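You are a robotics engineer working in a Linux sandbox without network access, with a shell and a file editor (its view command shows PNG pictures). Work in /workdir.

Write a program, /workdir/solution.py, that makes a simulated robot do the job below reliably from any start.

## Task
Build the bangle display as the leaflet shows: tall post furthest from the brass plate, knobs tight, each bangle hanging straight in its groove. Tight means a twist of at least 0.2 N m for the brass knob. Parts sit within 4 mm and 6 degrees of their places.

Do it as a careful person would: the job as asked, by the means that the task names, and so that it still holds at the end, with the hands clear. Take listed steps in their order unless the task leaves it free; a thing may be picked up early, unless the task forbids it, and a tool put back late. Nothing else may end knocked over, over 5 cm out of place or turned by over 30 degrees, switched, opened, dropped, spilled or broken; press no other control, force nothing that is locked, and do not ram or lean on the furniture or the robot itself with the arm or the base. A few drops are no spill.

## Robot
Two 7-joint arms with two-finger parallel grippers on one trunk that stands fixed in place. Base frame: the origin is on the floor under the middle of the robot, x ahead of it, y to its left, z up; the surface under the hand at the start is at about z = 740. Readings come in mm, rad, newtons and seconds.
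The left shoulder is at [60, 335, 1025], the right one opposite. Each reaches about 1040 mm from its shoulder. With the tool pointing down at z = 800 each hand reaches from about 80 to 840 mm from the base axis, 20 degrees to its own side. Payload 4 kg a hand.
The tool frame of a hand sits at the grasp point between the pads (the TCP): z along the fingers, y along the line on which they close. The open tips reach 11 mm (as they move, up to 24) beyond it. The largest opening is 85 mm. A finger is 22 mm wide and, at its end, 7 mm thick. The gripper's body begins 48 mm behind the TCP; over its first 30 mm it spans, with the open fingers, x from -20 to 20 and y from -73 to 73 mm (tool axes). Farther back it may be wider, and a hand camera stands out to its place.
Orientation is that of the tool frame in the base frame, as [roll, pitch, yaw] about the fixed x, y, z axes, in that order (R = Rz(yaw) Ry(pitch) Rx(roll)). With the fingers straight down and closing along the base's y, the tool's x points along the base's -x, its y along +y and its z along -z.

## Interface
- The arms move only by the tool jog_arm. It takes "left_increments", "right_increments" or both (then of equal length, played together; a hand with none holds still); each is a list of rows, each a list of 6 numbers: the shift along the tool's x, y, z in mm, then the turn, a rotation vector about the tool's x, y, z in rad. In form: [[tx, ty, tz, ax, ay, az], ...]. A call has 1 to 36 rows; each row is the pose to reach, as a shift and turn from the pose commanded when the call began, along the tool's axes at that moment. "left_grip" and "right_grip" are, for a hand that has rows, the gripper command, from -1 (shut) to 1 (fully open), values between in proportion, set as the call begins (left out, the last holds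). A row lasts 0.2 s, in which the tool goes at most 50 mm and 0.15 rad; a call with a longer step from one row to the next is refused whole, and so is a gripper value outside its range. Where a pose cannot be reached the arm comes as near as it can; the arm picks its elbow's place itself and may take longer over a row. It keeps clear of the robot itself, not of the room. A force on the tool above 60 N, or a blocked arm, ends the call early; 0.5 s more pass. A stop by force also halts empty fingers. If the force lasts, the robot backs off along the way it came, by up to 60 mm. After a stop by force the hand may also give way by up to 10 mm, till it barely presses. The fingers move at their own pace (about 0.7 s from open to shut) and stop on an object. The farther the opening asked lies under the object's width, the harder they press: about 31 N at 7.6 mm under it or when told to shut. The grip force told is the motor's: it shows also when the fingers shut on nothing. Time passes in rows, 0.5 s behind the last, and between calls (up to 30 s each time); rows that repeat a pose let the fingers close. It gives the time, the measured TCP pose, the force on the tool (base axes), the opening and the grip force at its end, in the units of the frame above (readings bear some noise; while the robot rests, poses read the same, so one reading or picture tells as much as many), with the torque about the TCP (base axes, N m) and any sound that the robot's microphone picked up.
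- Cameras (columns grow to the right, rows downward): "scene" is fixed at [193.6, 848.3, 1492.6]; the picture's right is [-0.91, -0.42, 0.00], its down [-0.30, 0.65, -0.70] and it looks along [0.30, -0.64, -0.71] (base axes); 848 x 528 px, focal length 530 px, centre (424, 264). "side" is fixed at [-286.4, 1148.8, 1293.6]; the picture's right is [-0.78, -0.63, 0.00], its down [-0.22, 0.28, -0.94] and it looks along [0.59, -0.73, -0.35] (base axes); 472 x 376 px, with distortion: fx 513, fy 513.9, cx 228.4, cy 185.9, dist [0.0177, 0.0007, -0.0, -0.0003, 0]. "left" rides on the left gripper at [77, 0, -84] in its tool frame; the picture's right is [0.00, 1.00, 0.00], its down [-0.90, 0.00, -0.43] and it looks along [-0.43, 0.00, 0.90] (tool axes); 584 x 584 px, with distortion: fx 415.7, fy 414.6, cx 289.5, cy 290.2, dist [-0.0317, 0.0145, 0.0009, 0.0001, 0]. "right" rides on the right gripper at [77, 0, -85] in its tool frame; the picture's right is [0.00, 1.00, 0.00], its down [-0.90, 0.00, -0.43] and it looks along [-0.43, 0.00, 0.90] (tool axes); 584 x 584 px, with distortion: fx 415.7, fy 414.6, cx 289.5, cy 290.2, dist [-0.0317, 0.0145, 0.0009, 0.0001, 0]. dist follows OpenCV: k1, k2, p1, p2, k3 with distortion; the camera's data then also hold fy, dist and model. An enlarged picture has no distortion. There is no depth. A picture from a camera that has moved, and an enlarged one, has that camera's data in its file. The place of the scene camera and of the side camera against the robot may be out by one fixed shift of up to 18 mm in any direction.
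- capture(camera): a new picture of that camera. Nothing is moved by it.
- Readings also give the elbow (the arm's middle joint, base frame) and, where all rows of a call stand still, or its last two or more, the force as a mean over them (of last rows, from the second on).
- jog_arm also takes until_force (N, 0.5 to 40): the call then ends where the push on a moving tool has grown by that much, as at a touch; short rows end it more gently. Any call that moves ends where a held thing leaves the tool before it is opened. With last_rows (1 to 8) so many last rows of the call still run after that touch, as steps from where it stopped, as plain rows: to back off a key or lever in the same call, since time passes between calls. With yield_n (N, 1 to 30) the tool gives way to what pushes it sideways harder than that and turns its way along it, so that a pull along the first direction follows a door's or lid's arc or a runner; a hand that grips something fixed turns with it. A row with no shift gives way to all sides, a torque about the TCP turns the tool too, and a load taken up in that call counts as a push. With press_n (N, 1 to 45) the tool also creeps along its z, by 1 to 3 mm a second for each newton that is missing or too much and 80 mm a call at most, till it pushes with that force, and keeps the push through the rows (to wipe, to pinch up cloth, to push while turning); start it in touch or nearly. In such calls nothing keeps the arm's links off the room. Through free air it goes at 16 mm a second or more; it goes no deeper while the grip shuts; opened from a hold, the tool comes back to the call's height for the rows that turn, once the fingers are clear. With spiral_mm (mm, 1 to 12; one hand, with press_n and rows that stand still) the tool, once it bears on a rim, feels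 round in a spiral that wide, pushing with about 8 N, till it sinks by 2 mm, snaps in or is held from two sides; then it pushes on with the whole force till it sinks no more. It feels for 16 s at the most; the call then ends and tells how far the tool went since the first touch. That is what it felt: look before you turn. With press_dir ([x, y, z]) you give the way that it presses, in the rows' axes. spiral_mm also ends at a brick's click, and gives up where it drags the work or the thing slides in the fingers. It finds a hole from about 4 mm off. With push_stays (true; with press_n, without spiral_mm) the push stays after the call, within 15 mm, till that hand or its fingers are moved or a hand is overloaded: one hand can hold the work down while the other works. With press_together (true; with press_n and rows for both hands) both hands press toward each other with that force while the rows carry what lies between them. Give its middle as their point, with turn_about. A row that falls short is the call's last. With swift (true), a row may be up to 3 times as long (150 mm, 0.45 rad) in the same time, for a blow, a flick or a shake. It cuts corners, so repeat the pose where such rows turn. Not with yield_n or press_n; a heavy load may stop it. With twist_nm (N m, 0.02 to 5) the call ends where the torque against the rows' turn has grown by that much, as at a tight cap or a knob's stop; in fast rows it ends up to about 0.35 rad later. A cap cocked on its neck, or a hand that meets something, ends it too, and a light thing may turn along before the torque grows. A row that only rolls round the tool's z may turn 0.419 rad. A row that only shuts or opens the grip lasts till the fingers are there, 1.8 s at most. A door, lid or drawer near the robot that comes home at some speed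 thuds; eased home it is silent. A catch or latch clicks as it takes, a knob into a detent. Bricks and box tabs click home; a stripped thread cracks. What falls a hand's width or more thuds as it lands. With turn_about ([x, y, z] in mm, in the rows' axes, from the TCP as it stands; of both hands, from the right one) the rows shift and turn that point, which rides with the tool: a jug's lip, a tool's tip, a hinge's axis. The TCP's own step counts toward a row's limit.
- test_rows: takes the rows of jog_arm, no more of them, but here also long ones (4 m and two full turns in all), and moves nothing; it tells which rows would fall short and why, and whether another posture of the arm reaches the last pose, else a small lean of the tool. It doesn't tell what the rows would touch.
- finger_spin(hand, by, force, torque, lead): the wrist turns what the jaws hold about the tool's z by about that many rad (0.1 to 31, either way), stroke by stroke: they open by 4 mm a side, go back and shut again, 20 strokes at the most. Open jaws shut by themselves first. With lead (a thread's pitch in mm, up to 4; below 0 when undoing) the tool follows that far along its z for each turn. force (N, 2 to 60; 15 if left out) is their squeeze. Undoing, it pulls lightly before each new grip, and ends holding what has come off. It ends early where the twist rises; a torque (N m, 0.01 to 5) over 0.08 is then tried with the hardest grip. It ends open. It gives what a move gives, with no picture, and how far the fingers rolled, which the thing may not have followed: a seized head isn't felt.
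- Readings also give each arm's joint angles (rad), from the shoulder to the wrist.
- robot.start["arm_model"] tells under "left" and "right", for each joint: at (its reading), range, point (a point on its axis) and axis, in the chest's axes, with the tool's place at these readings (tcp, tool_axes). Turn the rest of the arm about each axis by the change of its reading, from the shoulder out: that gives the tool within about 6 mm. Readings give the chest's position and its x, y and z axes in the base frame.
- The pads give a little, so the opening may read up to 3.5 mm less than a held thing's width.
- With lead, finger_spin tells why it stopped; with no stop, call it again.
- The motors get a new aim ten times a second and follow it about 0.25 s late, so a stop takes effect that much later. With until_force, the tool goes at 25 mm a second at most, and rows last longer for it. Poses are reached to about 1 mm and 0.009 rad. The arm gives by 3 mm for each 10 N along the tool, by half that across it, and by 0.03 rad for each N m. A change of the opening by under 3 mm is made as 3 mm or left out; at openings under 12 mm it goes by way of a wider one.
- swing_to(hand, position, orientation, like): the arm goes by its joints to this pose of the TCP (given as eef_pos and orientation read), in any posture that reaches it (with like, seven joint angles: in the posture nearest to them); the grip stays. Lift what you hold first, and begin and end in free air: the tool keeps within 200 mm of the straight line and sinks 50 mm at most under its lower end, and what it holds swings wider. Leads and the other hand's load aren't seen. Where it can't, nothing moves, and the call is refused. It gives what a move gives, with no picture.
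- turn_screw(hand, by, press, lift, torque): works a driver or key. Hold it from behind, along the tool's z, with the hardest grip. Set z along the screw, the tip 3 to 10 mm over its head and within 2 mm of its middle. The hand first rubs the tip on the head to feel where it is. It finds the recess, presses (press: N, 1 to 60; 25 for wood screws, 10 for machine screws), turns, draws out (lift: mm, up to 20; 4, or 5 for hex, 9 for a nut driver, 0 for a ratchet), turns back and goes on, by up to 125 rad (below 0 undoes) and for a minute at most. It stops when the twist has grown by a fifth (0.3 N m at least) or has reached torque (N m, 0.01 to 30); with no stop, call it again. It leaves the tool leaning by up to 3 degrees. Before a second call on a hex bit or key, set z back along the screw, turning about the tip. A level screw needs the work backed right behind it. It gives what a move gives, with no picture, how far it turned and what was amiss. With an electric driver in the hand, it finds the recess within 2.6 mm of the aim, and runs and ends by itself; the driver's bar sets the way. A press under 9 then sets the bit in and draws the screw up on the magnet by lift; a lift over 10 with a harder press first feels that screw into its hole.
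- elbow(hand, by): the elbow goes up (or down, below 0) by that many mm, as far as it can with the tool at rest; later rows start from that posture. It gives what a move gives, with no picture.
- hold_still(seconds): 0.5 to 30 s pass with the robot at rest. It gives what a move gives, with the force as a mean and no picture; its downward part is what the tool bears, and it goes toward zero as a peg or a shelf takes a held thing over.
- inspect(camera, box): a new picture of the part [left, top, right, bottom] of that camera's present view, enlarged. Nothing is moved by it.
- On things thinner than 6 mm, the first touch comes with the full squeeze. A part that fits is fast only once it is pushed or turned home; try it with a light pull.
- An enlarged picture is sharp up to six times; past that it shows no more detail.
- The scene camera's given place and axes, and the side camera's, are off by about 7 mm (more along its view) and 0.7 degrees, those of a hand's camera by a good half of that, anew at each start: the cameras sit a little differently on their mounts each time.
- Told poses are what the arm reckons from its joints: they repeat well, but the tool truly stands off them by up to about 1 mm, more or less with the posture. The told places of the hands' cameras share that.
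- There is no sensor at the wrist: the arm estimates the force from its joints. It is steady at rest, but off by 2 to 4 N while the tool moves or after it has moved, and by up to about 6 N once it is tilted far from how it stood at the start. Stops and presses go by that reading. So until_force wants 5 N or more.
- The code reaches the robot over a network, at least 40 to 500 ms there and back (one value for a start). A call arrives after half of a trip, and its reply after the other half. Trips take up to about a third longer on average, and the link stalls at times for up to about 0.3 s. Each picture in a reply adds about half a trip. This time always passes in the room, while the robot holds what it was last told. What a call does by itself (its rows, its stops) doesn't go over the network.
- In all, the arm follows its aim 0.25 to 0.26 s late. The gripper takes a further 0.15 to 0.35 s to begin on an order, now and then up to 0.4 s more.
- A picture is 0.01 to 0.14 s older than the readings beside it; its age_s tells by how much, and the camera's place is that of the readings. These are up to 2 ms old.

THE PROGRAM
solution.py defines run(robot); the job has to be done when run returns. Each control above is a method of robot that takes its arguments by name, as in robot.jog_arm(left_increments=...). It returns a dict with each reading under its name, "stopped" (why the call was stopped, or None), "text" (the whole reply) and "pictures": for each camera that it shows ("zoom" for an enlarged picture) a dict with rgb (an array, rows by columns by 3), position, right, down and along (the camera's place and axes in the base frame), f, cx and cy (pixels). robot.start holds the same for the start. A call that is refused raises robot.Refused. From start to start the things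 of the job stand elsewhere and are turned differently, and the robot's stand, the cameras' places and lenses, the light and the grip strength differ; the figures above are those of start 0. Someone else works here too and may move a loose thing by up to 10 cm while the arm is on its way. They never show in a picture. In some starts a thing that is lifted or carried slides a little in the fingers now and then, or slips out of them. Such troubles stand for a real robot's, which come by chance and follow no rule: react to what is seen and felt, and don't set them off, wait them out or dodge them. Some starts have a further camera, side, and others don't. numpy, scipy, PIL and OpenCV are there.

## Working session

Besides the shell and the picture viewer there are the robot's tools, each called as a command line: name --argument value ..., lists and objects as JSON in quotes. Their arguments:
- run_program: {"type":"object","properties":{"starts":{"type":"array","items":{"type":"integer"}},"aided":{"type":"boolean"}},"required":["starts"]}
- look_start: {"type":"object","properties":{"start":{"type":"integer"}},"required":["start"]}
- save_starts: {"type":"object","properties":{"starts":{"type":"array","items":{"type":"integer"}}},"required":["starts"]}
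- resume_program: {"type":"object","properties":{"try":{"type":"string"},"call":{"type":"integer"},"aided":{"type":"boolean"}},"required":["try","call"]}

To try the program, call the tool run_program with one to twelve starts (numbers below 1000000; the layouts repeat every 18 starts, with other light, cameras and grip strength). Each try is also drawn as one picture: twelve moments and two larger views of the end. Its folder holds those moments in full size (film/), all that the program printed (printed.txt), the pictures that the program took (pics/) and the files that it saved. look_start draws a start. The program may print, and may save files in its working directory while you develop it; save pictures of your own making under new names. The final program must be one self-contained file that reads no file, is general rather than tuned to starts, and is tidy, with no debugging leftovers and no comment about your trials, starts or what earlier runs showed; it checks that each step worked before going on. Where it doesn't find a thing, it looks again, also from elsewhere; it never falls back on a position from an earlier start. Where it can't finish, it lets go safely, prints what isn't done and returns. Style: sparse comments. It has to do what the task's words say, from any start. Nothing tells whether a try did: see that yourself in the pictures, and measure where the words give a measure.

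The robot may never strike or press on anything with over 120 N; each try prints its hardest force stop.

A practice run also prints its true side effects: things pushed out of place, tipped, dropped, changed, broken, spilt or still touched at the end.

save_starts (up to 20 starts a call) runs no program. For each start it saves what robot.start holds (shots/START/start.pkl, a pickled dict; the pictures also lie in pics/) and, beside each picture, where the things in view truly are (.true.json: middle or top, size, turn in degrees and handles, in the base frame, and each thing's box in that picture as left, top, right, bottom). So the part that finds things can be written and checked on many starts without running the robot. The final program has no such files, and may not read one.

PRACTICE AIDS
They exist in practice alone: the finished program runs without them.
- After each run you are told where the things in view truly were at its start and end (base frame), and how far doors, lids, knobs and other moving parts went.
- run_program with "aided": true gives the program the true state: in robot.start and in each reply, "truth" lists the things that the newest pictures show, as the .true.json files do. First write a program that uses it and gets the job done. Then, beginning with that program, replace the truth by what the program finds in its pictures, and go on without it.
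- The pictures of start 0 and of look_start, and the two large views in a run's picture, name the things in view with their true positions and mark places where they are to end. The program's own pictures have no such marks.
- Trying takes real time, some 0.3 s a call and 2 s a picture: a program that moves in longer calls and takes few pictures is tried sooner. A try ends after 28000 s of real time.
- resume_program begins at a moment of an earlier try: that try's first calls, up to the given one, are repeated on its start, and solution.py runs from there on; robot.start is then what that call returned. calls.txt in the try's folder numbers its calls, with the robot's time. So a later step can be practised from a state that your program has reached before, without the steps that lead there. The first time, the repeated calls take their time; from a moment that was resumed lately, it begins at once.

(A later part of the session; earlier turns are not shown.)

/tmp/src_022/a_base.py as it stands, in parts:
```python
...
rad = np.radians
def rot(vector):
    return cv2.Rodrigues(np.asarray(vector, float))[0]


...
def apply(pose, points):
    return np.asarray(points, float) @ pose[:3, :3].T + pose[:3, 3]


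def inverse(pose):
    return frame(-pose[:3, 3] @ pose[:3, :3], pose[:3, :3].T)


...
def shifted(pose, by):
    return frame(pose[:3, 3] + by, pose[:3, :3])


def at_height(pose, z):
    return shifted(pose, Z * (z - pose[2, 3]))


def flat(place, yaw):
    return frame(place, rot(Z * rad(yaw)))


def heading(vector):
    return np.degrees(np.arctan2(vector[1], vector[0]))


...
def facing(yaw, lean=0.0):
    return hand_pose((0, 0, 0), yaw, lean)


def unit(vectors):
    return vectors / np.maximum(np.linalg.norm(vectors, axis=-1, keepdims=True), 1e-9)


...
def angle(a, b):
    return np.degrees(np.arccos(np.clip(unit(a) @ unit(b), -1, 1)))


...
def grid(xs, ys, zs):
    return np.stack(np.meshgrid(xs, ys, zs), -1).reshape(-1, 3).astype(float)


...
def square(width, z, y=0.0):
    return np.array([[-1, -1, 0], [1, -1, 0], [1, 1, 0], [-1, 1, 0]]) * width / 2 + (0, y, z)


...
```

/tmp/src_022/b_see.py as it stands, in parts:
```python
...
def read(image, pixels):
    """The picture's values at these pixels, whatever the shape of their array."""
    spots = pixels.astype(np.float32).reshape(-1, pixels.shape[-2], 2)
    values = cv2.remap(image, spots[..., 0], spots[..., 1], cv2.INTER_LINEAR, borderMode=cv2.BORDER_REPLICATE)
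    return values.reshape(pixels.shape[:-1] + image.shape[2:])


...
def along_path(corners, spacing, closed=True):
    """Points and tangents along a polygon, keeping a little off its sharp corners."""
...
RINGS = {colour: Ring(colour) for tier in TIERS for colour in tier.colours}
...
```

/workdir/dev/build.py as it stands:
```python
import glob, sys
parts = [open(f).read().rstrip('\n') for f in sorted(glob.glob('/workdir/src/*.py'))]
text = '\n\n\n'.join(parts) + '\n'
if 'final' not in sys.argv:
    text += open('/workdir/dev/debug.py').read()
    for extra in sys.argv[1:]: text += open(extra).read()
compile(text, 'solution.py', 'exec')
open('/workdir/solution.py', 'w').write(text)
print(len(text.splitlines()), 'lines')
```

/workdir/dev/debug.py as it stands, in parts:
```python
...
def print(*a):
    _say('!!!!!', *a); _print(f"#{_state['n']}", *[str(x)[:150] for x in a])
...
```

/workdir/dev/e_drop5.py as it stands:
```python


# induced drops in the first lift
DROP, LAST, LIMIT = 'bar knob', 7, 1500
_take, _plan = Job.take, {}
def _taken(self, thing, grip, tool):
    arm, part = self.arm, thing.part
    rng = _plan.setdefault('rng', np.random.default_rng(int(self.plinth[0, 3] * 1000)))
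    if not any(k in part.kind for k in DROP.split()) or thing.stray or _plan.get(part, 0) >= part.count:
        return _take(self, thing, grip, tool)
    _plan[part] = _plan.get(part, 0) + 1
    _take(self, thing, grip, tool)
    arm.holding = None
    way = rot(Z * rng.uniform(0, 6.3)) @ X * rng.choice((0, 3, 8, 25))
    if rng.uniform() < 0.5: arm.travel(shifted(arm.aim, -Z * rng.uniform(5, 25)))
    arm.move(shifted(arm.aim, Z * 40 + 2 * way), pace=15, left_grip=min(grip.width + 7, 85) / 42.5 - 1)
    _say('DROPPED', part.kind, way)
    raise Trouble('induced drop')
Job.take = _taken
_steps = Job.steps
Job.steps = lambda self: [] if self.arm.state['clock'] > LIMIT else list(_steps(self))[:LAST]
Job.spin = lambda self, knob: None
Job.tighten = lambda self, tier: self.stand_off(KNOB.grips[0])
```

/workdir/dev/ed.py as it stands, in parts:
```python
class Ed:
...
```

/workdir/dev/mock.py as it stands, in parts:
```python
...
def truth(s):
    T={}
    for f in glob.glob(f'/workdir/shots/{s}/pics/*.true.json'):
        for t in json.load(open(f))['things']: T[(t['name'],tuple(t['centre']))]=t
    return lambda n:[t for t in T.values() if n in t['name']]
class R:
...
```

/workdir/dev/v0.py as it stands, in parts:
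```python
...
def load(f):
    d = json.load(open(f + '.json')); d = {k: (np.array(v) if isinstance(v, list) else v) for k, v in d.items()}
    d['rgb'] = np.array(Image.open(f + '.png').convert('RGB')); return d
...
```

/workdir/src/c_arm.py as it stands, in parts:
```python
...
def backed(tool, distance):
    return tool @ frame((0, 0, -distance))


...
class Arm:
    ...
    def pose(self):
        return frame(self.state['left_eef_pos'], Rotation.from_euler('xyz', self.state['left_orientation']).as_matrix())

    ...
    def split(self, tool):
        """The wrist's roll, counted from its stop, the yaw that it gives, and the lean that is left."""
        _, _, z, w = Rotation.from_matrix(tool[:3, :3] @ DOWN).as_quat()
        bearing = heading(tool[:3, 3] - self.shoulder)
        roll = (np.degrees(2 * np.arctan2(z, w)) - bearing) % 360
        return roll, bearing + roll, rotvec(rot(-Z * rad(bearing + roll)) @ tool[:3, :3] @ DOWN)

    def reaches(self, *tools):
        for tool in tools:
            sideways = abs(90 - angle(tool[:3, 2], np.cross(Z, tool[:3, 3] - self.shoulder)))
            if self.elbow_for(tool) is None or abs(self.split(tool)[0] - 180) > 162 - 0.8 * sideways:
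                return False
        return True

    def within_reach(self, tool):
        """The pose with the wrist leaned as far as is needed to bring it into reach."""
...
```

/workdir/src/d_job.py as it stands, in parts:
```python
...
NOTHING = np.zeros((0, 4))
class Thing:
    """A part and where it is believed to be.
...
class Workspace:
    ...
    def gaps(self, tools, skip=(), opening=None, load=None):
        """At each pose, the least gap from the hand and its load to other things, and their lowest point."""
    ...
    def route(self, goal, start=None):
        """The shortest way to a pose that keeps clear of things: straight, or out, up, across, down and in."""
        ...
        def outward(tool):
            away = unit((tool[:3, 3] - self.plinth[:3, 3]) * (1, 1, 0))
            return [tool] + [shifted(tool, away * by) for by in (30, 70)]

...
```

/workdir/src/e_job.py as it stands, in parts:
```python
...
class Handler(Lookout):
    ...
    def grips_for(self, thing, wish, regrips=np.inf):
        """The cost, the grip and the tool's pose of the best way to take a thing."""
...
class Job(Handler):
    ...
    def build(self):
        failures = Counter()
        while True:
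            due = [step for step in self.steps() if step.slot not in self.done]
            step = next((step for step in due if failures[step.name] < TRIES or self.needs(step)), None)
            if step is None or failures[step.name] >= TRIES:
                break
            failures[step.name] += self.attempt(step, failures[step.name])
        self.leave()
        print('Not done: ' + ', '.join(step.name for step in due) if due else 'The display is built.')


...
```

View /tmp/m1.png

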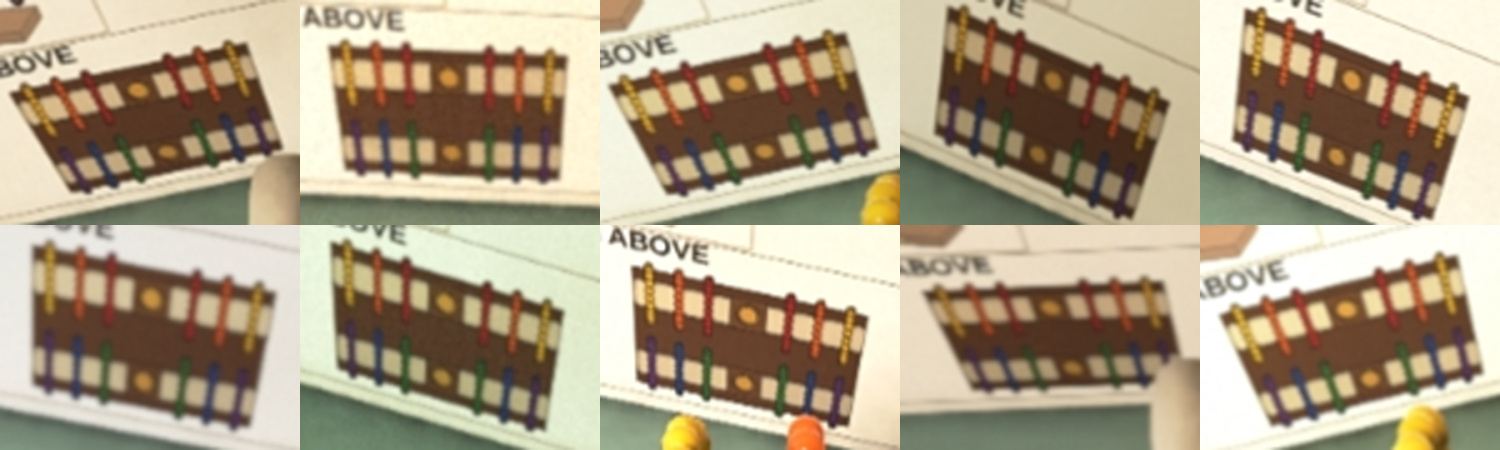

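```bash
cd /workdir/dev; cat > mock3.py <<'EOF'
# kinematic check on layouts shifted beyond the known ones
import sys; sys.argv.append('999')
exec(open('mock.py').read())
import io, contextlib, copy
from multiprocessing import Pool
TRIES=2
def one(seed):
    global G,J
    rng=np.random.default_rng(seed); n=seed%18; T0=truth(n)
    for _ in range(200):
        L=copy.deepcopy(T0('')); 
        groups=[[t for t in L if 'plinth' in t['name']],[t for t in L if 'bangle' in t['name']],[t for t in L if any(k in t['name'] for k in ('post','bar','knob'))]]
        common=rng.uniform(-1,1,3)*(35,25,0)
        for g in groups:
            c=np.mean([t['centre'] for t in g],axis=0); d=common+rng.uniform(-1,1,3)*(25,20,0); a=rng.uniform(-12,12)
            for t in g: t['centre']=c+d+rot(Z*rad(a))@(np.array(t['centre'])-c); t['yaw']+=a
        p=groups[0][0]; P=flat(p['centre'],p['yaw'])
        def gap(t): return np.linalg.norm(np.maximum(abs(apply(inverse(P),t['centre'])[:2])-(130,80),0))
        if min(map(gap,groups[1]))>40 and min(map(gap,groups[2]))>45: break
    G=lambda k:[t for t in L if k in t['name']]
    r=R(n); J=Job(r); f=io.StringIO()
    with contextlib.redirect_stdout(f): J.build()
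    s=f.getvalue().strip()
    if s!='The display is built.': return f"{seed} plinth {np.array(p['centre'][:2])} {p['yaw']:.0f} tall {np.array(G('tall')[0]['centre'][:2])} box {np.mean([t['centre'][:2] for t in groups[1]],axis=0)}: "+s.replace('\n',' / ')[:260]
a,b=[int(x) for x in sys.argv[1:3]]
out=Pool(2).map(one,range(a,b)); print(sum(o is None for o in out),'of',len(out)); print('\n'.join(filter(None,out)))
EOF
nproc; timeout 560 python3 mock3.py 0 90
```

```text
2multiprocessing.pool.RemoteTraceback: 
"""
Traceback (most recent call last):
  File "/workdir/dev/mock3.py", line 22, in one
    with contextlib.redirect_stdout(f): J.build()
                                        ~~~~~~~^^
  File "/workdir/src/e_job.py", line 480, in build
    self.leave()
    ~~~~~~~~~~^^
  File "/workdir/src/e_job.py", line 459, in leave
    self.put_down()
    ~~~~~~~~~~~~~^^
  File "/workdir/src/e_job.py", line 116, in put_down
    self.recover()
    ~~~~~~~~~~~~^^
  File "/workdir/src/e_job.py", line 130, in recover
    self.rummage(part, self.whereabouts[part])
    ~~~~~~~~~~~~^^^^^^^^^^^^^^^^^^^^^^^^^^^^^^
  File "/workdir/src/d_job.py", line 331, in rummage
    self.hunt(views, kind, place)
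    ~~~~~~~~~^^^^^^^^^^^^^^^^^^^^
  File "/workdir/src/d_job.py", line 284, in hunt
    fits = [(guess.quality, part.fit_stray(seen, guess.pose)) for guess in part.seek(seen, around, 220) if guess.quality > part.faint]
                            ~~~~~~~~~~~~~~^^^^^^^^^^^^^^^^^^
  File "/workdir/src/b_see.py", line 468, in fit_stray
    pixels = view.project(face)
             ^^^^^^^^^^^^
AttributeError: 'V' object has no attribute 'project'
"""

The above exception was the direct cause of the following exception:

Traceback (most recent call last):
  File "/workdir/dev/mock3.py", line 26, in <module>
    out=Pool(2).map(one,range(a,b)); print(sum(o is None for o in out),'of',len(out)); print('\n'.join(filter(None,out)))
AttributeError: 'V' object has no attribute 'project'
```

```bash
cd /workdir/dev; sed -i 's/^TRIES=2$/TRIES=2; Job.leave=lambda s:None; Job.hunt=lambda *a:None/' mock3.py; timeout 570 python3 mock3.py 0 90 2>&1 | tail -30
```

```text
83 of 90
4 plinth [480.1 177.9] -76 tall [519.7 375.4] box [ 462.1 -159.2]: from [468.5 363.8 831. ] [191. 195.] to [ 540.5  163.1 1037. ] [317.4 297.7] True [   5.4   21.1  800.  1006. ] / the tall knob: there is no clear way for the hand /    from [468.5 363.8 831. ] [191. 195.] to [ 540.5  163.1 1037. ] [317.4 297.7] True [   5.4  
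6 plinth [657.5 135.7] -115 tall [666.3 396.9] box [ 594.5 -144.2]: the tall post: the hand has no room there / the tall post: the hand has no room there / Not done: the tall post, the short bar, the tall bar, the short knob, the tall knob, straightening the short bar, straightening the tall bar, the green bangle at the right,
8 plinth [590.  73.] -96 tall [585.2 298.1] box [ 493.6 -219.1]: the green bangle at the left: the hand has no room at the green bangle / the green bangle at the left: no green bangle is in sight / Not done: the green bangle at the left, the red bangle at the right, the red bangle at the left, the blue bangle at the right, 
42 plinth [649.  141.7] -100 tall [706.6 407.7] box [ 623.7 -139.4]: the tall post: the hand has no room at the tall post / the tall post: no tall post is in sight / Not done: the tall post, the short bar, the tall bar, the short knob, the tall knob, straightening the short bar, straightening the tall bar, the green bangle at t
44 plinth [588.   77.4] -103 tall [544.5 308.1] box [ 440.7 -224.9]: the red bangle at the left: the hand has no room at the red bangle / the red bangle at the left: no red bangle is in sight / Not done: the red bangle at the left, the blue bangle at the right, the blue bangle at the left, the orange bangle at the right, the or
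62 plinth [603.3 115.1] -99 tall [577.1 306.6] box [ 476.5 -232.3]: the red bangle at the left: the hand has no room at the red bangle / the red bangle at the left: no red bangle is in sight / Not done: the red bangle at the left, the blue bangle at the right, the blue bangle at the left, the orange bangle at the right, the or
80 plinth [612.3  82.3] -92 tall [579.8 280. ] box [ 505.5 -234.2]: the tall post: the hand has no room there / the tall post: the hand has no room there / Not done: the tall post, the short bar, the tall bar, the short knob, the tall knob, straightening the short bar, straightening the tall bar, the green bangle at the right,
```

```bash
cd /workdir/dev; cat > t35.py <<'EOF'
from h import *
rows=[]
for n in range(18):
    G=truth(n); p=G('plinth')[0]; t=np.array(G('tall')[0]['centre']); s=np.array(G('short')[0]['centre'])
    g=sorted((b['centre'] for b in G('green')),key=lambda c:c[0]); b=np.mean(g,axis=0)
    P=flat(p['centre'],p['yaw']); sock=apply(P,(0,48,0))
    rows.append([*p['centre'][:2],p['yaw'],*((t+s)/2)[:2],heading(t-s),*b[:2],G('green')[0]['yaw']])
    bars=[np.r_[apply(inverse(flat((t+s)/2,heading(t-s))),x['centre'])[:2],(x['yaw']-heading(t-s)+90)%180-90] for x in G('bar')]
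    print(n,np.round(rows[-1]).astype(int),int(np.hypot(sock[0]-60,sock[1]-335)),*[b.round().astype(int) for b in sorted(bars,key=lambda b:b[1])])
A=np.array(rows); print(A.mean(0),A.std(0,ddof=1)); print(np.corrcoef(A.T).round(1)); np.save('/tmp/layouts.npy',A)
print([t['name'] for t in G('') if not any(k in t['name'] for k in('bangle','post','bar'))])
EOF
python3 t35.py
```

```text
0 [ 450  183  -68  426  404    0  420 -159  -92] 454 [ 0 74  1] [  0 150   1]
1 [ 579  142  -82  490  360   -5  510 -196  -85] 596 [ 0 75  0] [ 52 139  -1]
2 [ 528  122  -94  422  406   -8  454 -168  -91] 559 [ 1 75 -1] [  1 150  -1]
3 [ 569  134  -97  502  358    6  524 -218  -90] 593 [-1 75  0] [-16 172  17]
4 [ 470  173  -83  405  358    1  438 -204  -99] 483 [-22  85   1] [  0 151   0]
5 [ 477  149 -101  388  372   -8  452 -149  -90] 503 [-2 53  1] [-36 194 -22]
6 [ 620  161 -106  594  390   13  584 -152  -92] 634 [ 0 75  0] [  0 150   0]
7 [ 491  145 -107  431  396    1  440 -165  -91] 518 [-1 75  0] [ 57 195  -9]
8 [ 591  103  -95  495  302   -5  477 -250  -78] 625 [ 0 75  0] [  0 150   0]
9 [ 488  207 -104  489  404    4  462 -144  -92] 494 [ 0 75  0] [ -1 150   0]
10 [ 550  178 -109  509  410    6  486 -154  -88] 562 [ 0 75  0] [  0 150   0]
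11 [ 525  197  -83  507  401   -6  491 -144  -88] 529 [-134  -27   87] [  0 151   0]
12 [ 536  114 -102  540  342   -4  524 -202  -84] 571 [-41  85  -6] [  0 150   0]
13 [ 469  145  -60  454  394   -5  455 -165  -86] 480 [ 0 75  0] [-64 168   7]
14 [ 500  175  -66  418  406    0  476 -156  -98] 503 [-1 75  1] [ -1 150   1]
15 [ 516  181  -67  442  397   -5  499 -145  -93] 518 [ 0 75  0] [-24 160 -10]
16 [ 503  154  -73  426  400   -7  464 -152  -93] 516 [ 0 75  0] [-16 174  19]
17 [ 529   98  -72  504  354   15  444 -203  -92] 560 [ 0 75  0] [-50 173  -7]
[ 521.72  153.39  -87.17  469.    380.83   -0.37  477.72 -173.69  -90.11] [46.41 31.38 16.41 53.64 29.4   6.91 39.91 30.81  4.91]
[[ 1.  -0.4 -0.4  0.8 -0.4  0.3  0.8 -0.4  0.5]
 [-0.4  1.   0.1 -0.2  0.7 -0.  -0.   0.7 -0.5]
 [-0.4  0.1  1.  -0.4  0.2 -0.2 -0.3  0.1 -0.3]
 [ 0.8 -0.2 -0.4  1.  -0.2  0.5  0.8 -0.2  0.4]
 [-0.4  0.7  0.2 -0.2  1.  -0.  -0.2  0.9 -0.5]
 [ 0.3 -0.  -0.2  0.5 -0.   1.   0.2 -0.1 -0.3]
 [ 0.8 -0.  -0.3  0.8 -0.2  0.2  1.  -0.1  0.2]
 [-0.4  0.7  0.1 -0.2  0.9 -0.1 -0.1  1.  -0.5]
 [ 0.5 -0.5 -0.3  0.4 -0.5 -0.3  0.2 -0.5  1. ]]
['display plinth']
```

```bash
cd /workdir/dev; cat > mock4.py <<'EOF'
# kinematic check on layouts sampled like the known ones
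import sys; sys.argv.append('999')
exec(open('mock.py').read())
import io, contextlib, copy
from multiprocessing import Pool
TRIES=2; Job.leave=lambda s:None; Job.hunt=lambda *a:None
A=np.load('/tmp/layouts.npy'); T0=truth(9)
def layout(seed):
    rng=np.random.default_rng(seed)
    while True:
        v=rng.multivariate_normal(A.mean(0),np.cov(A.T)); P,K,B=(flat((v[k],v[k+1],0),v[k+2]) for k in (0,3,6))
        L=[dict(name='plinth',centre=P[:3,3],yaw=v[2])]
        L+=[dict(name=n,centre=apply(K,(x,0,0)),yaw=v[5]) for n,x in (('tall',75),('short',-75),('knob',22),('knob',-22))]
        B0=inverse(flat((*A[9,6:8],0),A[9,8]))
        L+=[dict(name=t['name'],centre=apply(B@B0,t['centre']),yaw=v[8]) for t in T0('bangle')]
        plinth=apply(P,along_path(square(2,0)*(130,80,0),8)[:,:3]); rack=apply(K,along_path(square(2,0)*(100,25,0),8)[:,:3])
        box=np.array([t['centre'] for t in L[5:]])*(1,1,0)
        inside=(abs(apply(inverse(P),rack)[:,:2])<(135,85)).all(1).any() or (abs(apply(inverse(P),box)[:,:2])<(160,110)).all(1).any()
        if not inside: break
    bars=[K@flat((0,y,0),0) for y in (75,150)]; k=rng.integers(3)
    line=lambda T:apply(T,grid(np.arange(-120,121,10),[0],[0]))
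    while k<2:
        s=rng.choice((1,1,1,3)); T=bars[k]@flat(rng.uniform(-1,1,3)*(60,50,0)*s,rng.uniform(-30,30)*s)
        if cdist(line(T),np.vstack([plinth,rack])).min()>23 and cdist(line(T),line(bars[1-k])).min()>43 and line(T)[:,0].min()>230 and (abs(apply(inverse(P),line(T))[:,:2])>(130,80)).any(1).all() and not ((line(T)[:,0]>v[3]+190)&(line(T)[:,1]>230)).any(): bars[k]=T; break
    return v,L+[dict(name='bar',centre=T[:3,3],yaw=heading(T[:3,0])) for T in bars]
def one(seed):
    global G,J
    v,L=layout(seed); G=lambda k:[t for t in L if k in t['name']]
    r=R(seed%18); J=Job(r); f=io.StringIO()
    with contextlib.redirect_stdout(f): J.build()
    s=[l for l in f.getvalue().strip().split('\n') if not l.startswith(('   from','Not done'))]
    if s!=['The display is built.']: return f"{seed} {v.round().astype(int)}: "+' / '.join(s[:1]+s[-1:])[:130]
if __name__=='__main__' and sys.argv[0].endswith('mock4.py'):
    S=[int(x) for x in sys.argv[1:-1] if x.isdigit()]; S=S if '-l' in sys.argv else range(*S)
    out=Pool(2).map(one,S,1); print(sum(o is None for o in out),'of',len(out)); print('\n'.join(filter(None,out)))
EOF
timeout 575 python3 mock4.py 0 150 2>&1 | tail -30
```

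```text
142 of 150
1 [ 512  115  -72  440  383   -3  458 -185  -89]: the short bar: the hand has no room at the bar / The display is built.
55 [481 265 -93 464 441   4 478 -87 -96]: from [486.1 442.3 831. ] [184.5 198.6] to [449.8 242.9 947. ] [318.  304.7] True [ 17.2  12.2 800.  916. ] / the short knob: there
63 [ 476  101  -54  437  328   -4  407 -225  -82]: the short bar: the hand has no room at the bar / The display is built.
68 [ 448  147  -51  356  388  -12  416 -172  -96]: the short bar: the hand has no room at the bar / The display is built.
79 [ 488  164  -73  442  421   -2  482 -151  -97]: the short bar: the hand has no room at the bar / The display is built.
108 [ 422  166  -52  292  446   -6  395 -138 -102]: the short post: the hand has no room at the short post / the short post: no short post is in sight
140 [ 664   95  -97  585  335    7  552 -252  -83]: the tall post: the hand has no room there / the tall post: the hand has no room there
145 [ 558  124 -104  575  357    8  500 -195  -84]: the short bar: the hand has no room at the bar / The display is built.
```

```bash
cd /workdir/dev; cat > t36.py <<'EOF'
import sys; S=[int(a) for a in sys.argv[1:]]; sys.argv=['x']
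exec(open('mock4.py').read())
_aim=Job.aim_at
def aim(s,t,w):
    try: return _aim(s,t,w)
    except Trouble:
        print('  no room',t.part.kind,t.pose[:3,3],heading(t.pose[:3,0]),'others',[(o.part.kind,o.pose[:3,3].round()) for o in s.things if o.part is t.part],file=sys.stderr)
        g=t.part.grips[0]
        for like in t.part.likes[::max(1,len(t.part.likes)//8)]:
            tool=t.pose@like@inverse(g.held)
            if angle(tool[:3,2],-Z)<58: print('     roll',round(s.arm.split(tool)[0]),'reach',s.arm.reaches(tool),s.arm.reaches(shifted(tool,60*Z)),'span',np.linalg.norm(backed(tool,s.arm.links[2])[:3,3]-s.arm.shoulder).round(),'gaps',s.gaps([tool],(t,),g.opening,NOTHING).ravel(),file=sys.stderr)
        raise
Job.aim_at=aim
for k in S: print(one(k))
EOF
python3 t36.py 1 63 108 55 2>&1 | cut -c1-250
```

```text
  no room bar [417.6 484.2 764. ] -4.335684070144557 others [('bar', array([449., 532., 764.]))]
     roll 333 reach True True span 392.0 gaps [ -7.1 755.8]
     roll 153 reach True True span 392.0 gaps [ -7.1 755.8]
  no room bar [442.4 432.1 764. ] -4.628009840269828 others [('bar', array([447., 477., 764.]))]
     roll 341 reach True True span 399.0 gaps [-11.2 755.8]
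     roll 161 reach True True span 399.0 gaps [-11.2 755.8]
  no room short post [217.4 453.2 750. ] -5.732810253178654 others []
     roll 317 reach False True span 261.0 gaps [ 78. 863.]
     roll 47 reach False True span 261.0 gaps [ 67.9 863. ]
     roll 137 reach False True span 261.0 gaps [ 39. 863.]
     roll 227 reach False True span 261.0 gaps [ 67.9 863. ]
1 [ 512  115  -72  440  383   -3  458 -185  -89]: the short bar: the hand has no room at the bar / The display is built.
63 [ 476  101  -54  437  328   -4  407 -225  -82]: the short bar: the hand has no room at the bar / The display is built.
108 [ 422  166  -52  292  446   -6  395 -138 -102]: the short post: the hand has no room at the short post / the short post: no short post is in sight
55 [481 265 -93 464 441   4 478 -87 -96]: from [486.1 442.3 831. ] [184.5 198.6] to [449.8 242.9 947. ] [318.  304.7] True [ 17.2  12.2 800.  916. ] / the short knob: there
```

```bash
cd /workdir/dev; python3 - <<'EOF'
from ed import Ed
d=Ed('src/d_job.py')
d('''        def outward(tool):
            away = unit((tool[:3, 3] - self.plinth[:3, 3]) * (1, 1, 0))
            return [tool] + [shifted(tool, away * by) for by in (30, 70)]
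''','''        def climbs(tool, lowest, z):
            away, lifted = unit((tool[:3, 3] - self.plinth[:3, 3]) * (1, 1, 0)), shifted(tool, Z * max(floor - lowest, 0))
            ways = [[tool]] + [[lifted, shifted(lifted, away * by)] for by in (30, 70)]
            return [way + [arm.within_reach(at_height(way[-1], z))] for way in ways]
''')
d('''            ups, downs = ([(end, arm.within_reach(at_height(end, z))) for end in outward(tool)] for tool in (start, goal))
''','''            ups, downs = climbs(start, end_heights[0], z), climbs(goal, end_heights[1], z)
''')
EOF
sed -i 's/^a,b=\[int/if sys.argv[0].endswith("mock3.py"): a,b=[int/; s/^out=Pool/if sys.argv[0].endswith("mock3.py"): out=Pool/' mock3.py
sed 's/mock4.py/mock3.py/' t36.py > t37.py; python3 t36.py 55 2>&1 | cut -c1-250;  python3 t37.py 4 8 44 62 80 2>&1 | cut -c1-200
```

```text
None
  no room green bangle [ 555.1 -242.9  786. ] -67.05369814401841 others [('green bangle', array([538.,  33., 862.]))]
     roll 252 reach False False span 771.0 gaps [  3.4 815. ]
     roll 72 reach False False span 771.0 gaps [  3.4 815. ]
  no room red bangle [ 514.9 -277.9  786. ] -67.08153206235602 others [('red bangle', array([625.,  23., 952.]))]
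     roll 256 reach False False span 774.0 gaps [ 33.7 815. ]
     roll 76 reach False False span 774.0 gaps [ 33.7 815. ]
  no room red bangle [ 541.1 -296.7  786. ] -76.47425621190942 others [('red bangle', array([643.,  63., 952.]))]
     roll 246 reach False False span 804.0 gaps [ 33.7 815. ]
     roll 66 reach False False span 804.0 gaps [ 33.7 815. ]
4 plinth [480.1 177.9] -76 tall [519.7 375.4] box [ 462.1 -159.2]: from [468.5 363.8 831. ] [191. 195.] to [ 540.5  163.1 1037. ] [317.4 297.7] True [   5.4   21.1  800.  1006. ] / the tall knob: ther
8 plinth [590.  73.] -96 tall [585.2 298.1] box [ 493.6 -219.1]: the green bangle at the left: the hand has no room at the green bangle / the green bangle at the left: no green bangle is in sight / No
44 plinth [588.   77.4] -103 tall [544.5 308.1] box [ 440.7 -224.9]: the red bangle at the left: the hand has no room at the red bangle / the red bangle at the left: no red bangle is in sight / Not do
62 plinth [603.3 115.1] -99 tall [577.1 306.6] box [ 476.5 -232.3]: the red bangle at the left: the hand has no room at the red bangle / the red bangle at the left: no red bangle is in sight / Not don
80 plinth [612.3  82.3] -92 tall [579.8 280. ] box [ 505.5 -234.2]: the tall post: the hand has no room there / the tall post: the hand has no room there / Not done: the tall post, the short bar, the 
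```

```bash
cd /workdir/dev; python3 - <<'EOF'
from ed import Ed
d=Ed('src/d_job.py')
d('''        def climbs(tool, lowest, z):
            away, lifted = unit((tool[:3, 3] - self.plinth[:3, 3]) * (1, 1, 0)), shifted(tool, Z * max(floor - lowest, 0))
            ways = [[tool]] + [[lifted, shifted(lifted, away * by)] for by in (30, 70)]
''','''        def outward(tool, by):
            return shifted(tool, by * unit((tool[:3, 3] - self.plinth[:3, 3]) * (1, 1, 0)))

        def climbs(tool, lowest, z):
            lifted = shifted(tool, Z * max(floor - lowest, 0))
            ways = [[tool]] + [[lifted, outward(lifted, by)] for by in (30, 70)]
''')
d('''        out = backed(start, 70)
        if start is arm.aim and arm.reaches(out) and self.gaps(arm.line(start, out, 7))[0].min() > tightest - 3:
            return [out] + self.route(goal, out)
''','''        for out in (backed(start, 70), outward(start, 45)) if start is arm.aim else ():
            if arm.reaches(out) and self.gaps(arm.line(start, out, 7))[0].min() > tightest - 3:
                with suppress(Trouble):
                    return [out] + self.route(goal, out)
''')
EOF
python3 t37.py 4 2>&1 | cut -c1-200
cat > t38.py <<'EOF'
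import sys; sys.argv=['x','999']
exec(open('mock.py').read())
for n in (8,3,12):
  G=truth(n); r=R(n); J=Job(r); p=G('plinth')[0]; J.plinth=flat((*p['centre'][:2],770),p['yaw'])
  for t in G('bangle'):
    if t['centre'][1]>-220: continue
    ring=RINGS[t['name'].split()[0]]
    for d in range(0,120,5):
        th=Thing(ring,flat(np.array(t['centre'])+(0,-d,0),t['yaw'])); J.things=[th]
        c,g,tool=J.grips_for(th,facing(180,25))
        if tool is None: break
        last=tool
    print(n,t['name'],t['centre'],'margin',d,'lean',round(angle(last[:3,2],-Z)),'span',np.linalg.norm(backed(last,J.arm.links[2])[:3,3]-J.arm.shoulder).round(),'roll',round(J.arm.split(last)[0]))
EOF
python3 t38.py
```

```text
None
8 green chunky bangle [423.0, -246.0, 786.0] margin 80 lean 50 span 720.0 roll 256
8 green chunky bangle [531.0, -255.0, 786.0] margin 50 lean 55 span 721.0 roll 248
8 purple chunky bangle [436.0, -308.0, 786.0] margin 15 lean 50 span 719.0 roll 255
8 red chunky bangle [538.0, -286.0, 786.0] margin 15 lean 50 span 719.0 roll 248
8 orange chunky bangle [525.0, -225.0, 786.0] margin 80 lean 50 span 720.0 roll 249
8 orange chunky bangle [429.0, -277.0, 786.0] margin 45 lean 45 span 716.0 roll 255
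3 green chunky bangle [576.0, -234.0, 786.0] margin 115 lean 55 span 719.0 roll 235
3 purple chunky bangle [472.0, -266.0, 786.0] margin 115 lean 55 span 721.0 roll 243
3 red chunky bangle [576.0, -266.0, 786.0] margin 90 lean 55 span 721.0 roll 235
3 orange chunky bangle [472.0, -234.0, 786.0] margin 115 lean 40 span 708.0 roll 241
12 purple chunky bangle [477.0, -255.0, 786.0] margin 95 lean 55 span 722.0 roll 247
12 red chunky bangle [581.0, -244.0, 786.0] margin 80 lean 55 span 722.0 roll 240
12 orange chunky bangle [474.0, -223.0, 786.0] margin 115 lean 50 span 716.0 roll 247
```

```bash
cd /workdir; (cd dev; python3 mock.py 0 6 8 11 2>&1 | tail -8); cp -r src /tmp/src_023; sed -i "s/^DROP, LAST, LIMIT = .*/DROP, LAST, LIMIT = 'green red', 13, 1500/" dev/e_drop5.py; sed -i "s/    way = rot(Z \* rng.uniform(0, 6.3)) @ X \* rng.choice((0, 3, 8, 25))/    way = rot(Z * rng.uniform(0, 6.3)) @ X * rng.choice((0, 0, 2, 8))/; s/rng.uniform(5, 25)/rng.uniform(5, 60)/" dev/e_drop5.py; python3 dev/build.py dev/e_drop5.py
```

```text
0 The display is built.
   robot 767s cpu 4s [ 282.8 -208.2  776.5] [ 545.2  554.  1159.8]
6 The display is built.
   robot 779s cpu 5s [ 313.8 -200.2  776.5] [ 700.8  536.  1140. ]
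8 The display is built.
   robot 770s cpu 4s [ 313.9 -320.3  776.5] [ 650.4  452.  1198.2]
11 The display is built.
   robot 776s cpu 5s [ 313.9 -195.5  776.5] [ 587.9  551.  1198.2]
2120 lines
```

run_program --starts '[130,131,132,134,135,137]' --aided true

```text
start 130: the program ran to its end; ended at 514 s after 322 calls; force stops 0; side effects: none; picture: runs/023_start130/film.png
truly, at the start (base frame, mm): display plinth middle [470.0, 173.0, 755.0], turned -83.0 degrees; short post middle [330.0, 357.0, 828.0], turned -89.0 degrees; velvet bar middle [402.0, 509.0, 764.0], turned 1.0 degrees; green chunky bangle middle [389.0, -180.0, 786.0], turned -99.0 degrees; green chunky bangle middle [487.0, -227.0, 786.0], turned -99.0 degrees; blue chunky bangle middle [501.0, -133.0, 786.0], turned -99.0 degrees; blue chunky bangle middle [403.0, -87.0, 786.0], turned -99.0 degrees; purple chunky bangle middle [380.0, -244.0, 786.0], turned -99.0 degrees; purple chunky bangle middle [497.0, -166.0, 786.0], turned -99.0 degrees; tall post middle [480.0, 360.0, 873.0], turned -89.0 degrees; velvet bar middle [381.0, 443.0, 764.0], turned 2.0 degrees; red chunky bangle middle [398.0, -118.0, 786.0], turned -99.0 degrees; red chunky bangle middle [482.0, -259.0, 786.0], turned -99.0 degrees; orange chunky bangle middle [492.0, -197.0, 786.0], turned -99.0 degrees; orange chunky bangle middle [384.0, -212.0, 786.0], turned -99.0 degrees; yellow chunky bangle middle [506.0, -101.0, 786.0], turned -99.0 degrees
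truly, at the end (base frame, mm): display plinth middle [470.0, 173.0, 755.0], turned -83.0 degrees; short post middle [422.0, 167.0, 827.0], turned -83.0 degrees; velvet bar middle [517.0, 179.0, 967.0], turned -83.0 degrees; green chunky bangle middle [417.0, 212.0, 862.0], turned -83.0 degrees; green chunky bangle middle [429.0, 123.0, 862.0], turned -83.0 degrees; blue chunky bangle middle [504.0, -126.0, 786.0], turned -100.0 degrees; blue chunky bangle middle [407.0, -82.0, 786.0], turned -100.0 degrees; purple chunky bangle middle [381.0, -235.0, 786.0], turned -100.0 degrees; purple chunky bangle middle [498.0, -162.0, 786.0], turned -100.0 degrees; tall post middle [517.0, 179.0, 872.0], turned -83.0 degrees; velvet bar middle [422.0, 167.0, 877.0], turned -83.0 degrees; red chunky bangle middle [512.0, 224.0, 952.0], turned -82.0 degrees; red chunky bangle middle [522.0, 135.0, 952.0], turned -81.0 degrees; orange chunky bangle middle [493.0, -194.0, 786.0], turned -100.0 degrees; orange chunky bangle middle [386.0, -204.0, 786.0], turned -100.0 degrees; yellow chunky bangle middle [510.0, -95.0, 786.0], turned -100.0 degrees
#154 the green bangle at the right: induced drop
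#197 the green bangle at the left: induced drop
#241 the red bangle at the right: induced drop
#283 the red bangle at the left: induced drop
#310 the red bangle at the left: the bar is not where it was
#322 The display is built.

start 131: the program ran to its end; ended at 618 s after 381 calls; force stops 0; side effects: none; picture: runs/023_start131/film.png
truly, at the start (base frame, mm): display plinth middle [477.0, 149.0, 755.0], turned -101.0 degrees; short post middle [314.0, 382.0, 828.0], turned -98.0 degrees; velvet bar middle [379.0, 569.0, 762.0], turned -30.0 degrees; green chunky bangle middle [400.0, -133.0, 786.0], turned -90.0 degrees; green chunky bangle middle [503.0, -165.0, 786.0], turned -90.0 degrees; blue chunky bangle middle [504.0, -69.0, 786.0], turned -90.0 degrees; blue chunky bangle middle [400.0, -38.0, 786.0], turned -90.0 degrees; purple chunky bangle middle [399.0, -197.0, 786.0], turned -90.0 degrees; purple chunky bangle middle [504.0, -102.0, 786.0], turned -90.0 degrees; tall post middle [463.0, 362.0, 873.0], turned -98.0 degrees; velvet bar middle [394.0, 425.0, 764.0], turned 173.0 degrees; red chunky bangle middle [400.0, -70.0, 786.0], turned -90.0 degrees; red chunky bangle middle [503.0, -197.0, 786.0], turned -90.0 degrees; orange chunky bangle middle [504.0, -134.0, 786.0], turned -90.0 degrees; orange chunky bangle middle [399.0, -165.0, 786.0], turned -90.0 degrees; yellow chunky bangle middle [504.0, -37.0, 786.0], turned -90.0 degrees
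truly, at the end (base frame, mm): display plinth middle [477.0, 149.0, 755.0], turned -101.0 degrees; short post middle [429.0, 158.0, 827.0], turned -101.0 degrees; velvet bar middle [524.0, 140.0, 967.0], turned -100.0 degrees; green chunky bangle middle [438.0, 201.0, 862.0], turned -100.0 degrees; green chunky bangle middle [420.0, 114.0, 862.0], turned -100.0 degrees; blue chunky bangle middle [503.0, -71.0, 786.0], turned -90.0 degrees; blue chunky bangle middle [399.0, -41.0, 786.0], turned -90.0 degrees; purple chunky bangle middle [399.0, -198.0, 786.0], turned -90.0 degrees; purple chunky bangle middle [503.0, -106.0, 786.0], turned -90.0 degrees; tall post middle [524.0, 140.0, 872.0], turned -101.0 degrees; velvet bar middle [429.0, 158.0, 877.0], turned 79.0 degrees; red chunky bangle middle [532.0, 185.0, 952.0], turned -99.0 degrees; red chunky bangle middle [515.0, 95.0, 952.0], turned -99.0 degrees; orange chunky bangle middle [503.0, -138.0, 786.0], turned -90.0 degrees; orange chunky bangle middle [399.0, -166.0, 786.0], turned -90.0 degrees; yellow chunky bangle middle [503.0, -39.0, 786.0], turned -90.0 degrees
#67 the short bar: it slipped out of the fingers
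#176 the green bangle at the right: induced drop
#218 the green bangle at the left: induced drop
#261 the red bangle at the right: induced drop
#302 the red bangle at the left: induced drop
#381 The display is built.

start 132: the program ran to its end; ended at 693 s after 428 calls; force stops 0; side effects: none; picture: runs/023_start132/film.png
truly, at the start (base frame, mm): display plinth middle [620.0, 161.0, 755.0], turned -106.0 degrees; short post middle [521.0, 373.0, 828.0], turned -77.0 degrees; velvet bar middle [560.0, 536.0, 764.0], turned 13.0 degrees; green chunky bangle middle [533.0, -134.0, 786.0], turned -92.0 degrees; green chunky bangle middle [636.0, -169.0, 786.0], turned -92.0 degrees; blue chunky bangle middle [639.0, -73.0, 786.0], turned -92.0 degrees; blue chunky bangle middle [536.0, -39.0, 786.0], turned -92.0 degrees; purple chunky bangle middle [531.0, -198.0, 786.0], turned -92.0 degrees; purple chunky bangle middle [638.0, -106.0, 786.0], turned -92.0 degrees; tall post middle [667.0, 407.0, 873.0], turned -77.0 degrees; velvet bar middle [577.0, 463.0, 764.0], turned 13.0 degrees; red chunky bangle middle [535.0, -71.0, 786.0], turned -92.0 degrees; red chunky bangle middle [635.0, -201.0, 786.0], turned -92.0 degrees; orange chunky bangle middle [637.0, -138.0, 786.0], turned -92.0 degrees; orange chunky bangle middle [532.0, -166.0, 786.0], turned -92.0 degrees; yellow chunky bangle middle [640.0, -41.0, 786.0], turned -92.0 degrees
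truly, at the end (base frame, mm): display plinth middle [620.0, 161.0, 755.0], turned -106.0 degrees; short post middle [574.0, 174.0, 827.0], turned -106.0 degrees; velvet bar middle [666.0, 148.0, 967.0], turned -105.0 degrees; green chunky bangle middle [647.0, -87.0, 796.0], turned -95.0 degrees; green chunky bangle middle [562.0, 131.0, 862.0], turned -106.0 degrees; blue chunky bangle middle [755.0, -45.0, 786.0], turned -95.0 degrees; blue chunky bangle middle [654.0, -8.0, 786.0], turned -95.0 degrees; purple chunky bangle middle [640.0, -163.0, 786.0], turned -95.0 degrees; purple chunky bangle middle [752.0, -81.0, 786.0], turned -95.0 degrees; tall post middle [666.0, 147.0, 872.0], turned -106.0 degrees; velvet bar middle [574.0, 174.0, 877.0], turned -106.0 degrees; red chunky bangle middle [651.0, -40.0, 786.0], turned -95.0 degrees; red chunky bangle middle [744.0, -172.0, 786.0], turned -95.0 degrees; orange chunky bangle middle [749.0, -113.0, 786.0], turned -95.0 degrees; orange chunky bangle middle [643.0, -131.0, 786.0], turned -95.0 degrees; yellow chunky bangle middle [758.0, -13.0, 786.0], turned -95.0 degrees
#148 the green bangle at the right: induced drop
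#190 the green bangle at the left: induced drop
#218 the green bangle at the left: the fingers met something at the green bangle
#259 the green bangle at the left: the fingers missed the green bangle
#299 the green bangle at the left: the fingers missed the green bangle
#326 the green bangle at the left: the fingers met something at the green bangle
#370 the green bangle at the left: the fingers met something at the green bangle
#396 the green bangle at the left: the fingers met something at the green bangle
#427 the green bangle at the left: the hand has no room at the green bangle
#428 Not done: the green bangle at the left, the red bangle at the right, the red bangle at the left

start 134: the program ran to its end; ended at 871 s after 377 calls; force stops 0; side effects: none; picture: runs/023_start134/film.png
truly, at the start (base frame, mm): display plinth middle [591.0, 103.0, 755.0], turned -95.0 degrees; short post middle [420.0, 308.0, 828.0], turned -95.0 degrees; velvet bar middle [507.0, 452.0, 764.0], turned -5.0 degrees; green chunky bangle middle [422.0, -246.0, 786.0], turned -78.0 degrees; green chunky bangle middle [531.0, -255.0, 786.0], turned -78.0 degrees; blue chunky bangle middle [511.0, -161.0, 786.0], turned -78.0 degrees; blue chunky bangle middle [403.0, -153.0, 786.0], turned -78.0 degrees; purple chunky bangle middle [436.0, -308.0, 786.0], turned -78.0 degrees; purple chunky bangle middle [518.0, -194.0, 786.0], turned -78.0 degrees; tall post middle [570.0, 296.0, 873.0], turned -95.0 degrees; velvet bar middle [501.0, 377.0, 764.0], turned -5.0 degrees; red chunky bangle middle [409.0, -185.0, 786.0], turned -78.0 degrees; red chunky bangle middle [538.0, -287.0, 786.0], turned -78.0 degrees; orange chunky bangle middle [524.0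, -225.0, 786.0], turned -78.0 degrees; orange chunky bangle middle [429.0, -277.0, 786.0], turned -78.0 degrees; yellow chunky bangle middle [504.0, -130.0, 786.0], turned -78.0 degrees
truly, at the end (base frame, mm): display plinth middle [592.0, 103.0, 755.0], turned -95.0 degrees; short post middle [544.0, 107.0, 827.0], turned -95.0 degrees; velvet bar middle [639.0, 99.0, 967.0], turned -95.0 degrees; green chunky bangle middle [539.0, 63.0, 862.0], turned -95.0 degrees; green chunky bangle middle [548.0, 152.0, 862.0], turned -95.0 degrees; blue chunky bangle middle [509.0, -157.0, 786.0], turned -78.0 degrees; blue chunky bangle middle [401.0, -151.0, 786.0], turned -78.0 degrees; purple chunky bangle middle [434.0, -304.0, 786.0], turned -78.0 degrees; purple chunky bangle middle [517.0, -191.0, 786.0], turned -78.0 degrees; tall post middle [639.0, 98.0, 872.0], turned -95.0 degrees; velvet bar middle [544.0, 107.0, 877.0], turned -95.0 degrees; red chunky bangle middle [408.0, -182.0, 786.0], turned -78.0 degrees; red chunky bangle middle [500.0, 376.0, 751.0], turned 85.0 degrees; orange chunky bangle middle [523.0, -219.0, 786.0], turned -78.0 degrees; orange chunky bangle middle [427.0, -272.0, 786.0], turned -78.0 degrees; yellow chunky bangle middle [503.0, -125.0, 786.0], turned -78.0 degrees
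#152 the green bangle at the right: induced drop
#174 the green bangle at the right: the arm fell short of its goal
#201 the green bangle at the left: induced drop
#244 the red bangle at the right: induced drop
#279 the red bangle at the right: the arm was stopped: it touches something
#287 the red bangle at the right: the bangle caught on the way
#325 the red bangle at the right: the bangle caught on the way
#332 the red bangle at the right: the bangle caught on the way
#339 the red bangle at the right: the bangle caught on the way
#347 the red bangle at the right: the bangle caught on the way
#352 the red bangle at the right: the arm was stopped: it touches something
#377 Not done: the red bangle at the right, the red bangle at the left

start 135: the program ran to its end; ended at 815 s after 538 calls; force stops 0; side effects: none; picture: runs/023_start135/film.png
truly, at the start (base frame, mm): display plinth middle [488.0, 207.0, 755.0], turned -104.0 degrees; short post middle [414.0, 399.0, 828.0], turned -86.0 degrees; velvet bar middle [479.0, 553.0, 764.0], turned 4.0 degrees; green chunky bangle middle [410.0, -127.0, 786.0], turned -92.0 degrees; green chunky bangle middle [513.0, -162.0, 786.0], turned -92.0 degrees; blue chunky bangle middle [516.0, -66.0, 786.0], turned -92.0 degrees; blue chunky bangle middle [413.0, -32.0, 786.0], turned -92.0 degrees; purple chunky bangle middle [408.0, -191.0, 786.0], turned -92.0 degrees; purple chunky bangle middle [515.0, -99.0, 786.0], turned -92.0 degrees; tall post middle [564.0, 409.0, 873.0], turned -86.0 degrees; velvet bar middle [484.0, 479.0, 764.0], turned 4.0 degrees; red chunky bangle middle [412.0, -64.0, 786.0], turned -92.0 degrees; red chunky bangle middle [512.0, -194.0, 786.0], turned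 -92.0 degrees; orange chunky bangle middle [514.0, -131.0, 786.0], turned -92.0 degrees; orange chunky bangle middle [409.0, -159.0, 786.0], turned -92.0 degrees; yellow chunky bangle middle [517.0, -34.0, 786.0], turned -92.0 degrees
truly, at the end (base frame, mm): display plinth middle [488.0, 207.0, 755.0], turned -104.0 degrees; short post middle [441.0, 219.0, 827.0], turned -104.0 degrees; velvet bar middle [534.0, 195.0, 967.0], turned -104.0 degrees; green chunky bangle middle [430.0, 177.0, 862.0], turned -104.0 degrees; green chunky bangle middle [520.0, -148.0, 797.0], turned -92.0 degrees; blue chunky bangle middle [516.0, -65.0, 786.0], turned -92.0 degrees; blue chunky bangle middle [413.0, -32.0, 786.0], turned -92.0 degrees; purple chunky bangle middle [408.0, -191.0, 786.0], turned -92.0 degrees; purple chunky bangle middle [515.0, -99.0, 786.0], turned -92.0 degrees; tall post middle [534.0, 195.0, 872.0], turned -105.0 degrees; velvet bar middle [441.0, 219.0, 877.0], turned -104.0 degrees; red chunky bangle middle [412.0, -64.0, 786.0], turned -92.0 degrees; red chunky bangle middle [512.0, -193.0, 786.0], turned -92.0 degrees; orange chunky bangle middle [514.0, -128.0, 786.0], turned -92.0 degrees; orange chunky bangle middle [409.0, -159.0, 786.0], turned -92.0 degrees; yellow chunky bangle middle [517.0, -33.0, 786.0], turned -92.0 degrees
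#148 the green bangle at the right: induced drop
#188 the green bangle at the left: induced drop
#289 the green bangle at the left: the hand has no room at the green bangle
#353 the green bangle at the left: the hand has no room at the green bangle
#385 the green bangle at the left: the hand has no room at the green bangle
#417 the green bangle at the left: the hand has no room at the green bangle
#436 the green bangle at the left: the hand has no room at the green bangle
#455 the green bangle at the left: the hand has no room at the green bangle
#537 the green bangle at the left: the hand has no room at the green bangle
#538 Not done: the green bangle at the left, the red bangle at the right, the red bangle at the left

start 137: the program ran to its end; ended at 520 s after 333 calls; force stops 0; side effects: none; picture: runs/023_start137/film.png
truly, at the start (base frame, mm): display plinth middle [525.0, 197.0, 755.0], turned -83.0 degrees; short post middle [432.0, 409.0, 828.0], turned -96.0 degrees; velvet bar middle [523.0, 551.0, 764.0], turned -6.0 degrees; green chunky bangle middle [438.0, -130.0, 786.0], turned -88.0 degrees; green chunky bangle middle [544.0, -158.0, 786.0], turned -88.0 degrees; blue chunky bangle middle [540.0, -62.0, 786.0], turned -88.0 degrees; blue chunky bangle middle [435.0, -36.0, 786.0], turned -88.0 degrees; purple chunky bangle middle [441.0, -194.0, 786.0], turned -88.0 degrees; purple chunky bangle middle [541.0, -95.0, 786.0], turned -88.0 degrees; tall post middle [582.0, 393.0, 873.0], turned -96.0 degrees; velvet bar middle [371.0, 388.0, 764.0], turned -99.0 degrees; red chunky bangle middle [436.0, -68.0, 786.0], turned -88.0 degrees; red chunky bangle middle [545.0, -190.0, 786.0], turned -88.0 degrees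; orange chunky bangle middle [542.0, -127.0, 786.0], turned -88.0 degrees; orange chunky bangle middle [440.0, -162.0, 786.0], turned -88.0 degrees; yellow chunky bangle middle [538.0, -30.0, 786.0], turned -88.0 degrees
truly, at the end (base frame, mm): display plinth middle [525.0, 197.0, 755.0], turned -83.0 degrees; short post middle [477.0, 192.0, 827.0], turned -83.0 degrees; velvet bar middle [478.0, 192.0, 877.0], turned -83.0 degrees; green chunky bangle middle [472.0, 237.0, 862.0], turned -83.0 degrees; green chunky bangle middle [483.0, 147.0, 862.0], turned -83.0 degrees; blue chunky bangle middle [539.0, -63.0, 786.0], turned -88.0 degrees; blue chunky bangle middle [434.0, -37.0, 786.0], turned -88.0 degrees; purple chunky bangle middle [439.0, -193.0, 786.0], turned -88.0 degrees; purple chunky bangle middle [540.0, -97.0, 786.0], turned -88.0 degrees; tall post middle [573.0, 204.0, 872.0], turned -83.0 degrees; velvet bar middle [573.0, 204.0, 967.0], turned 97.0 degrees; red chunky bangle middle [567.0, 248.0, 952.0], turned -82.0 degrees; red chunky bangle middle [579.0, 159.0, 952.0], turned -84.0 degrees; orange chunky bangle middle [541.0, -129.0, 786.0], turned -88.0 degrees; orange chunky bangle middle [438.0, -163.0, 786.0], turned -88.0 degrees; yellow chunky bangle middle [538.0, -30.0, 786.0], turned -88.0 degrees
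#156 the green bangle at the right: induced drop
#199 the green bangle at the left: induced drop
#243 the red bangle at the right: induced drop
#297 the red bangle at the left: induced drop
#333 The display is built.
```

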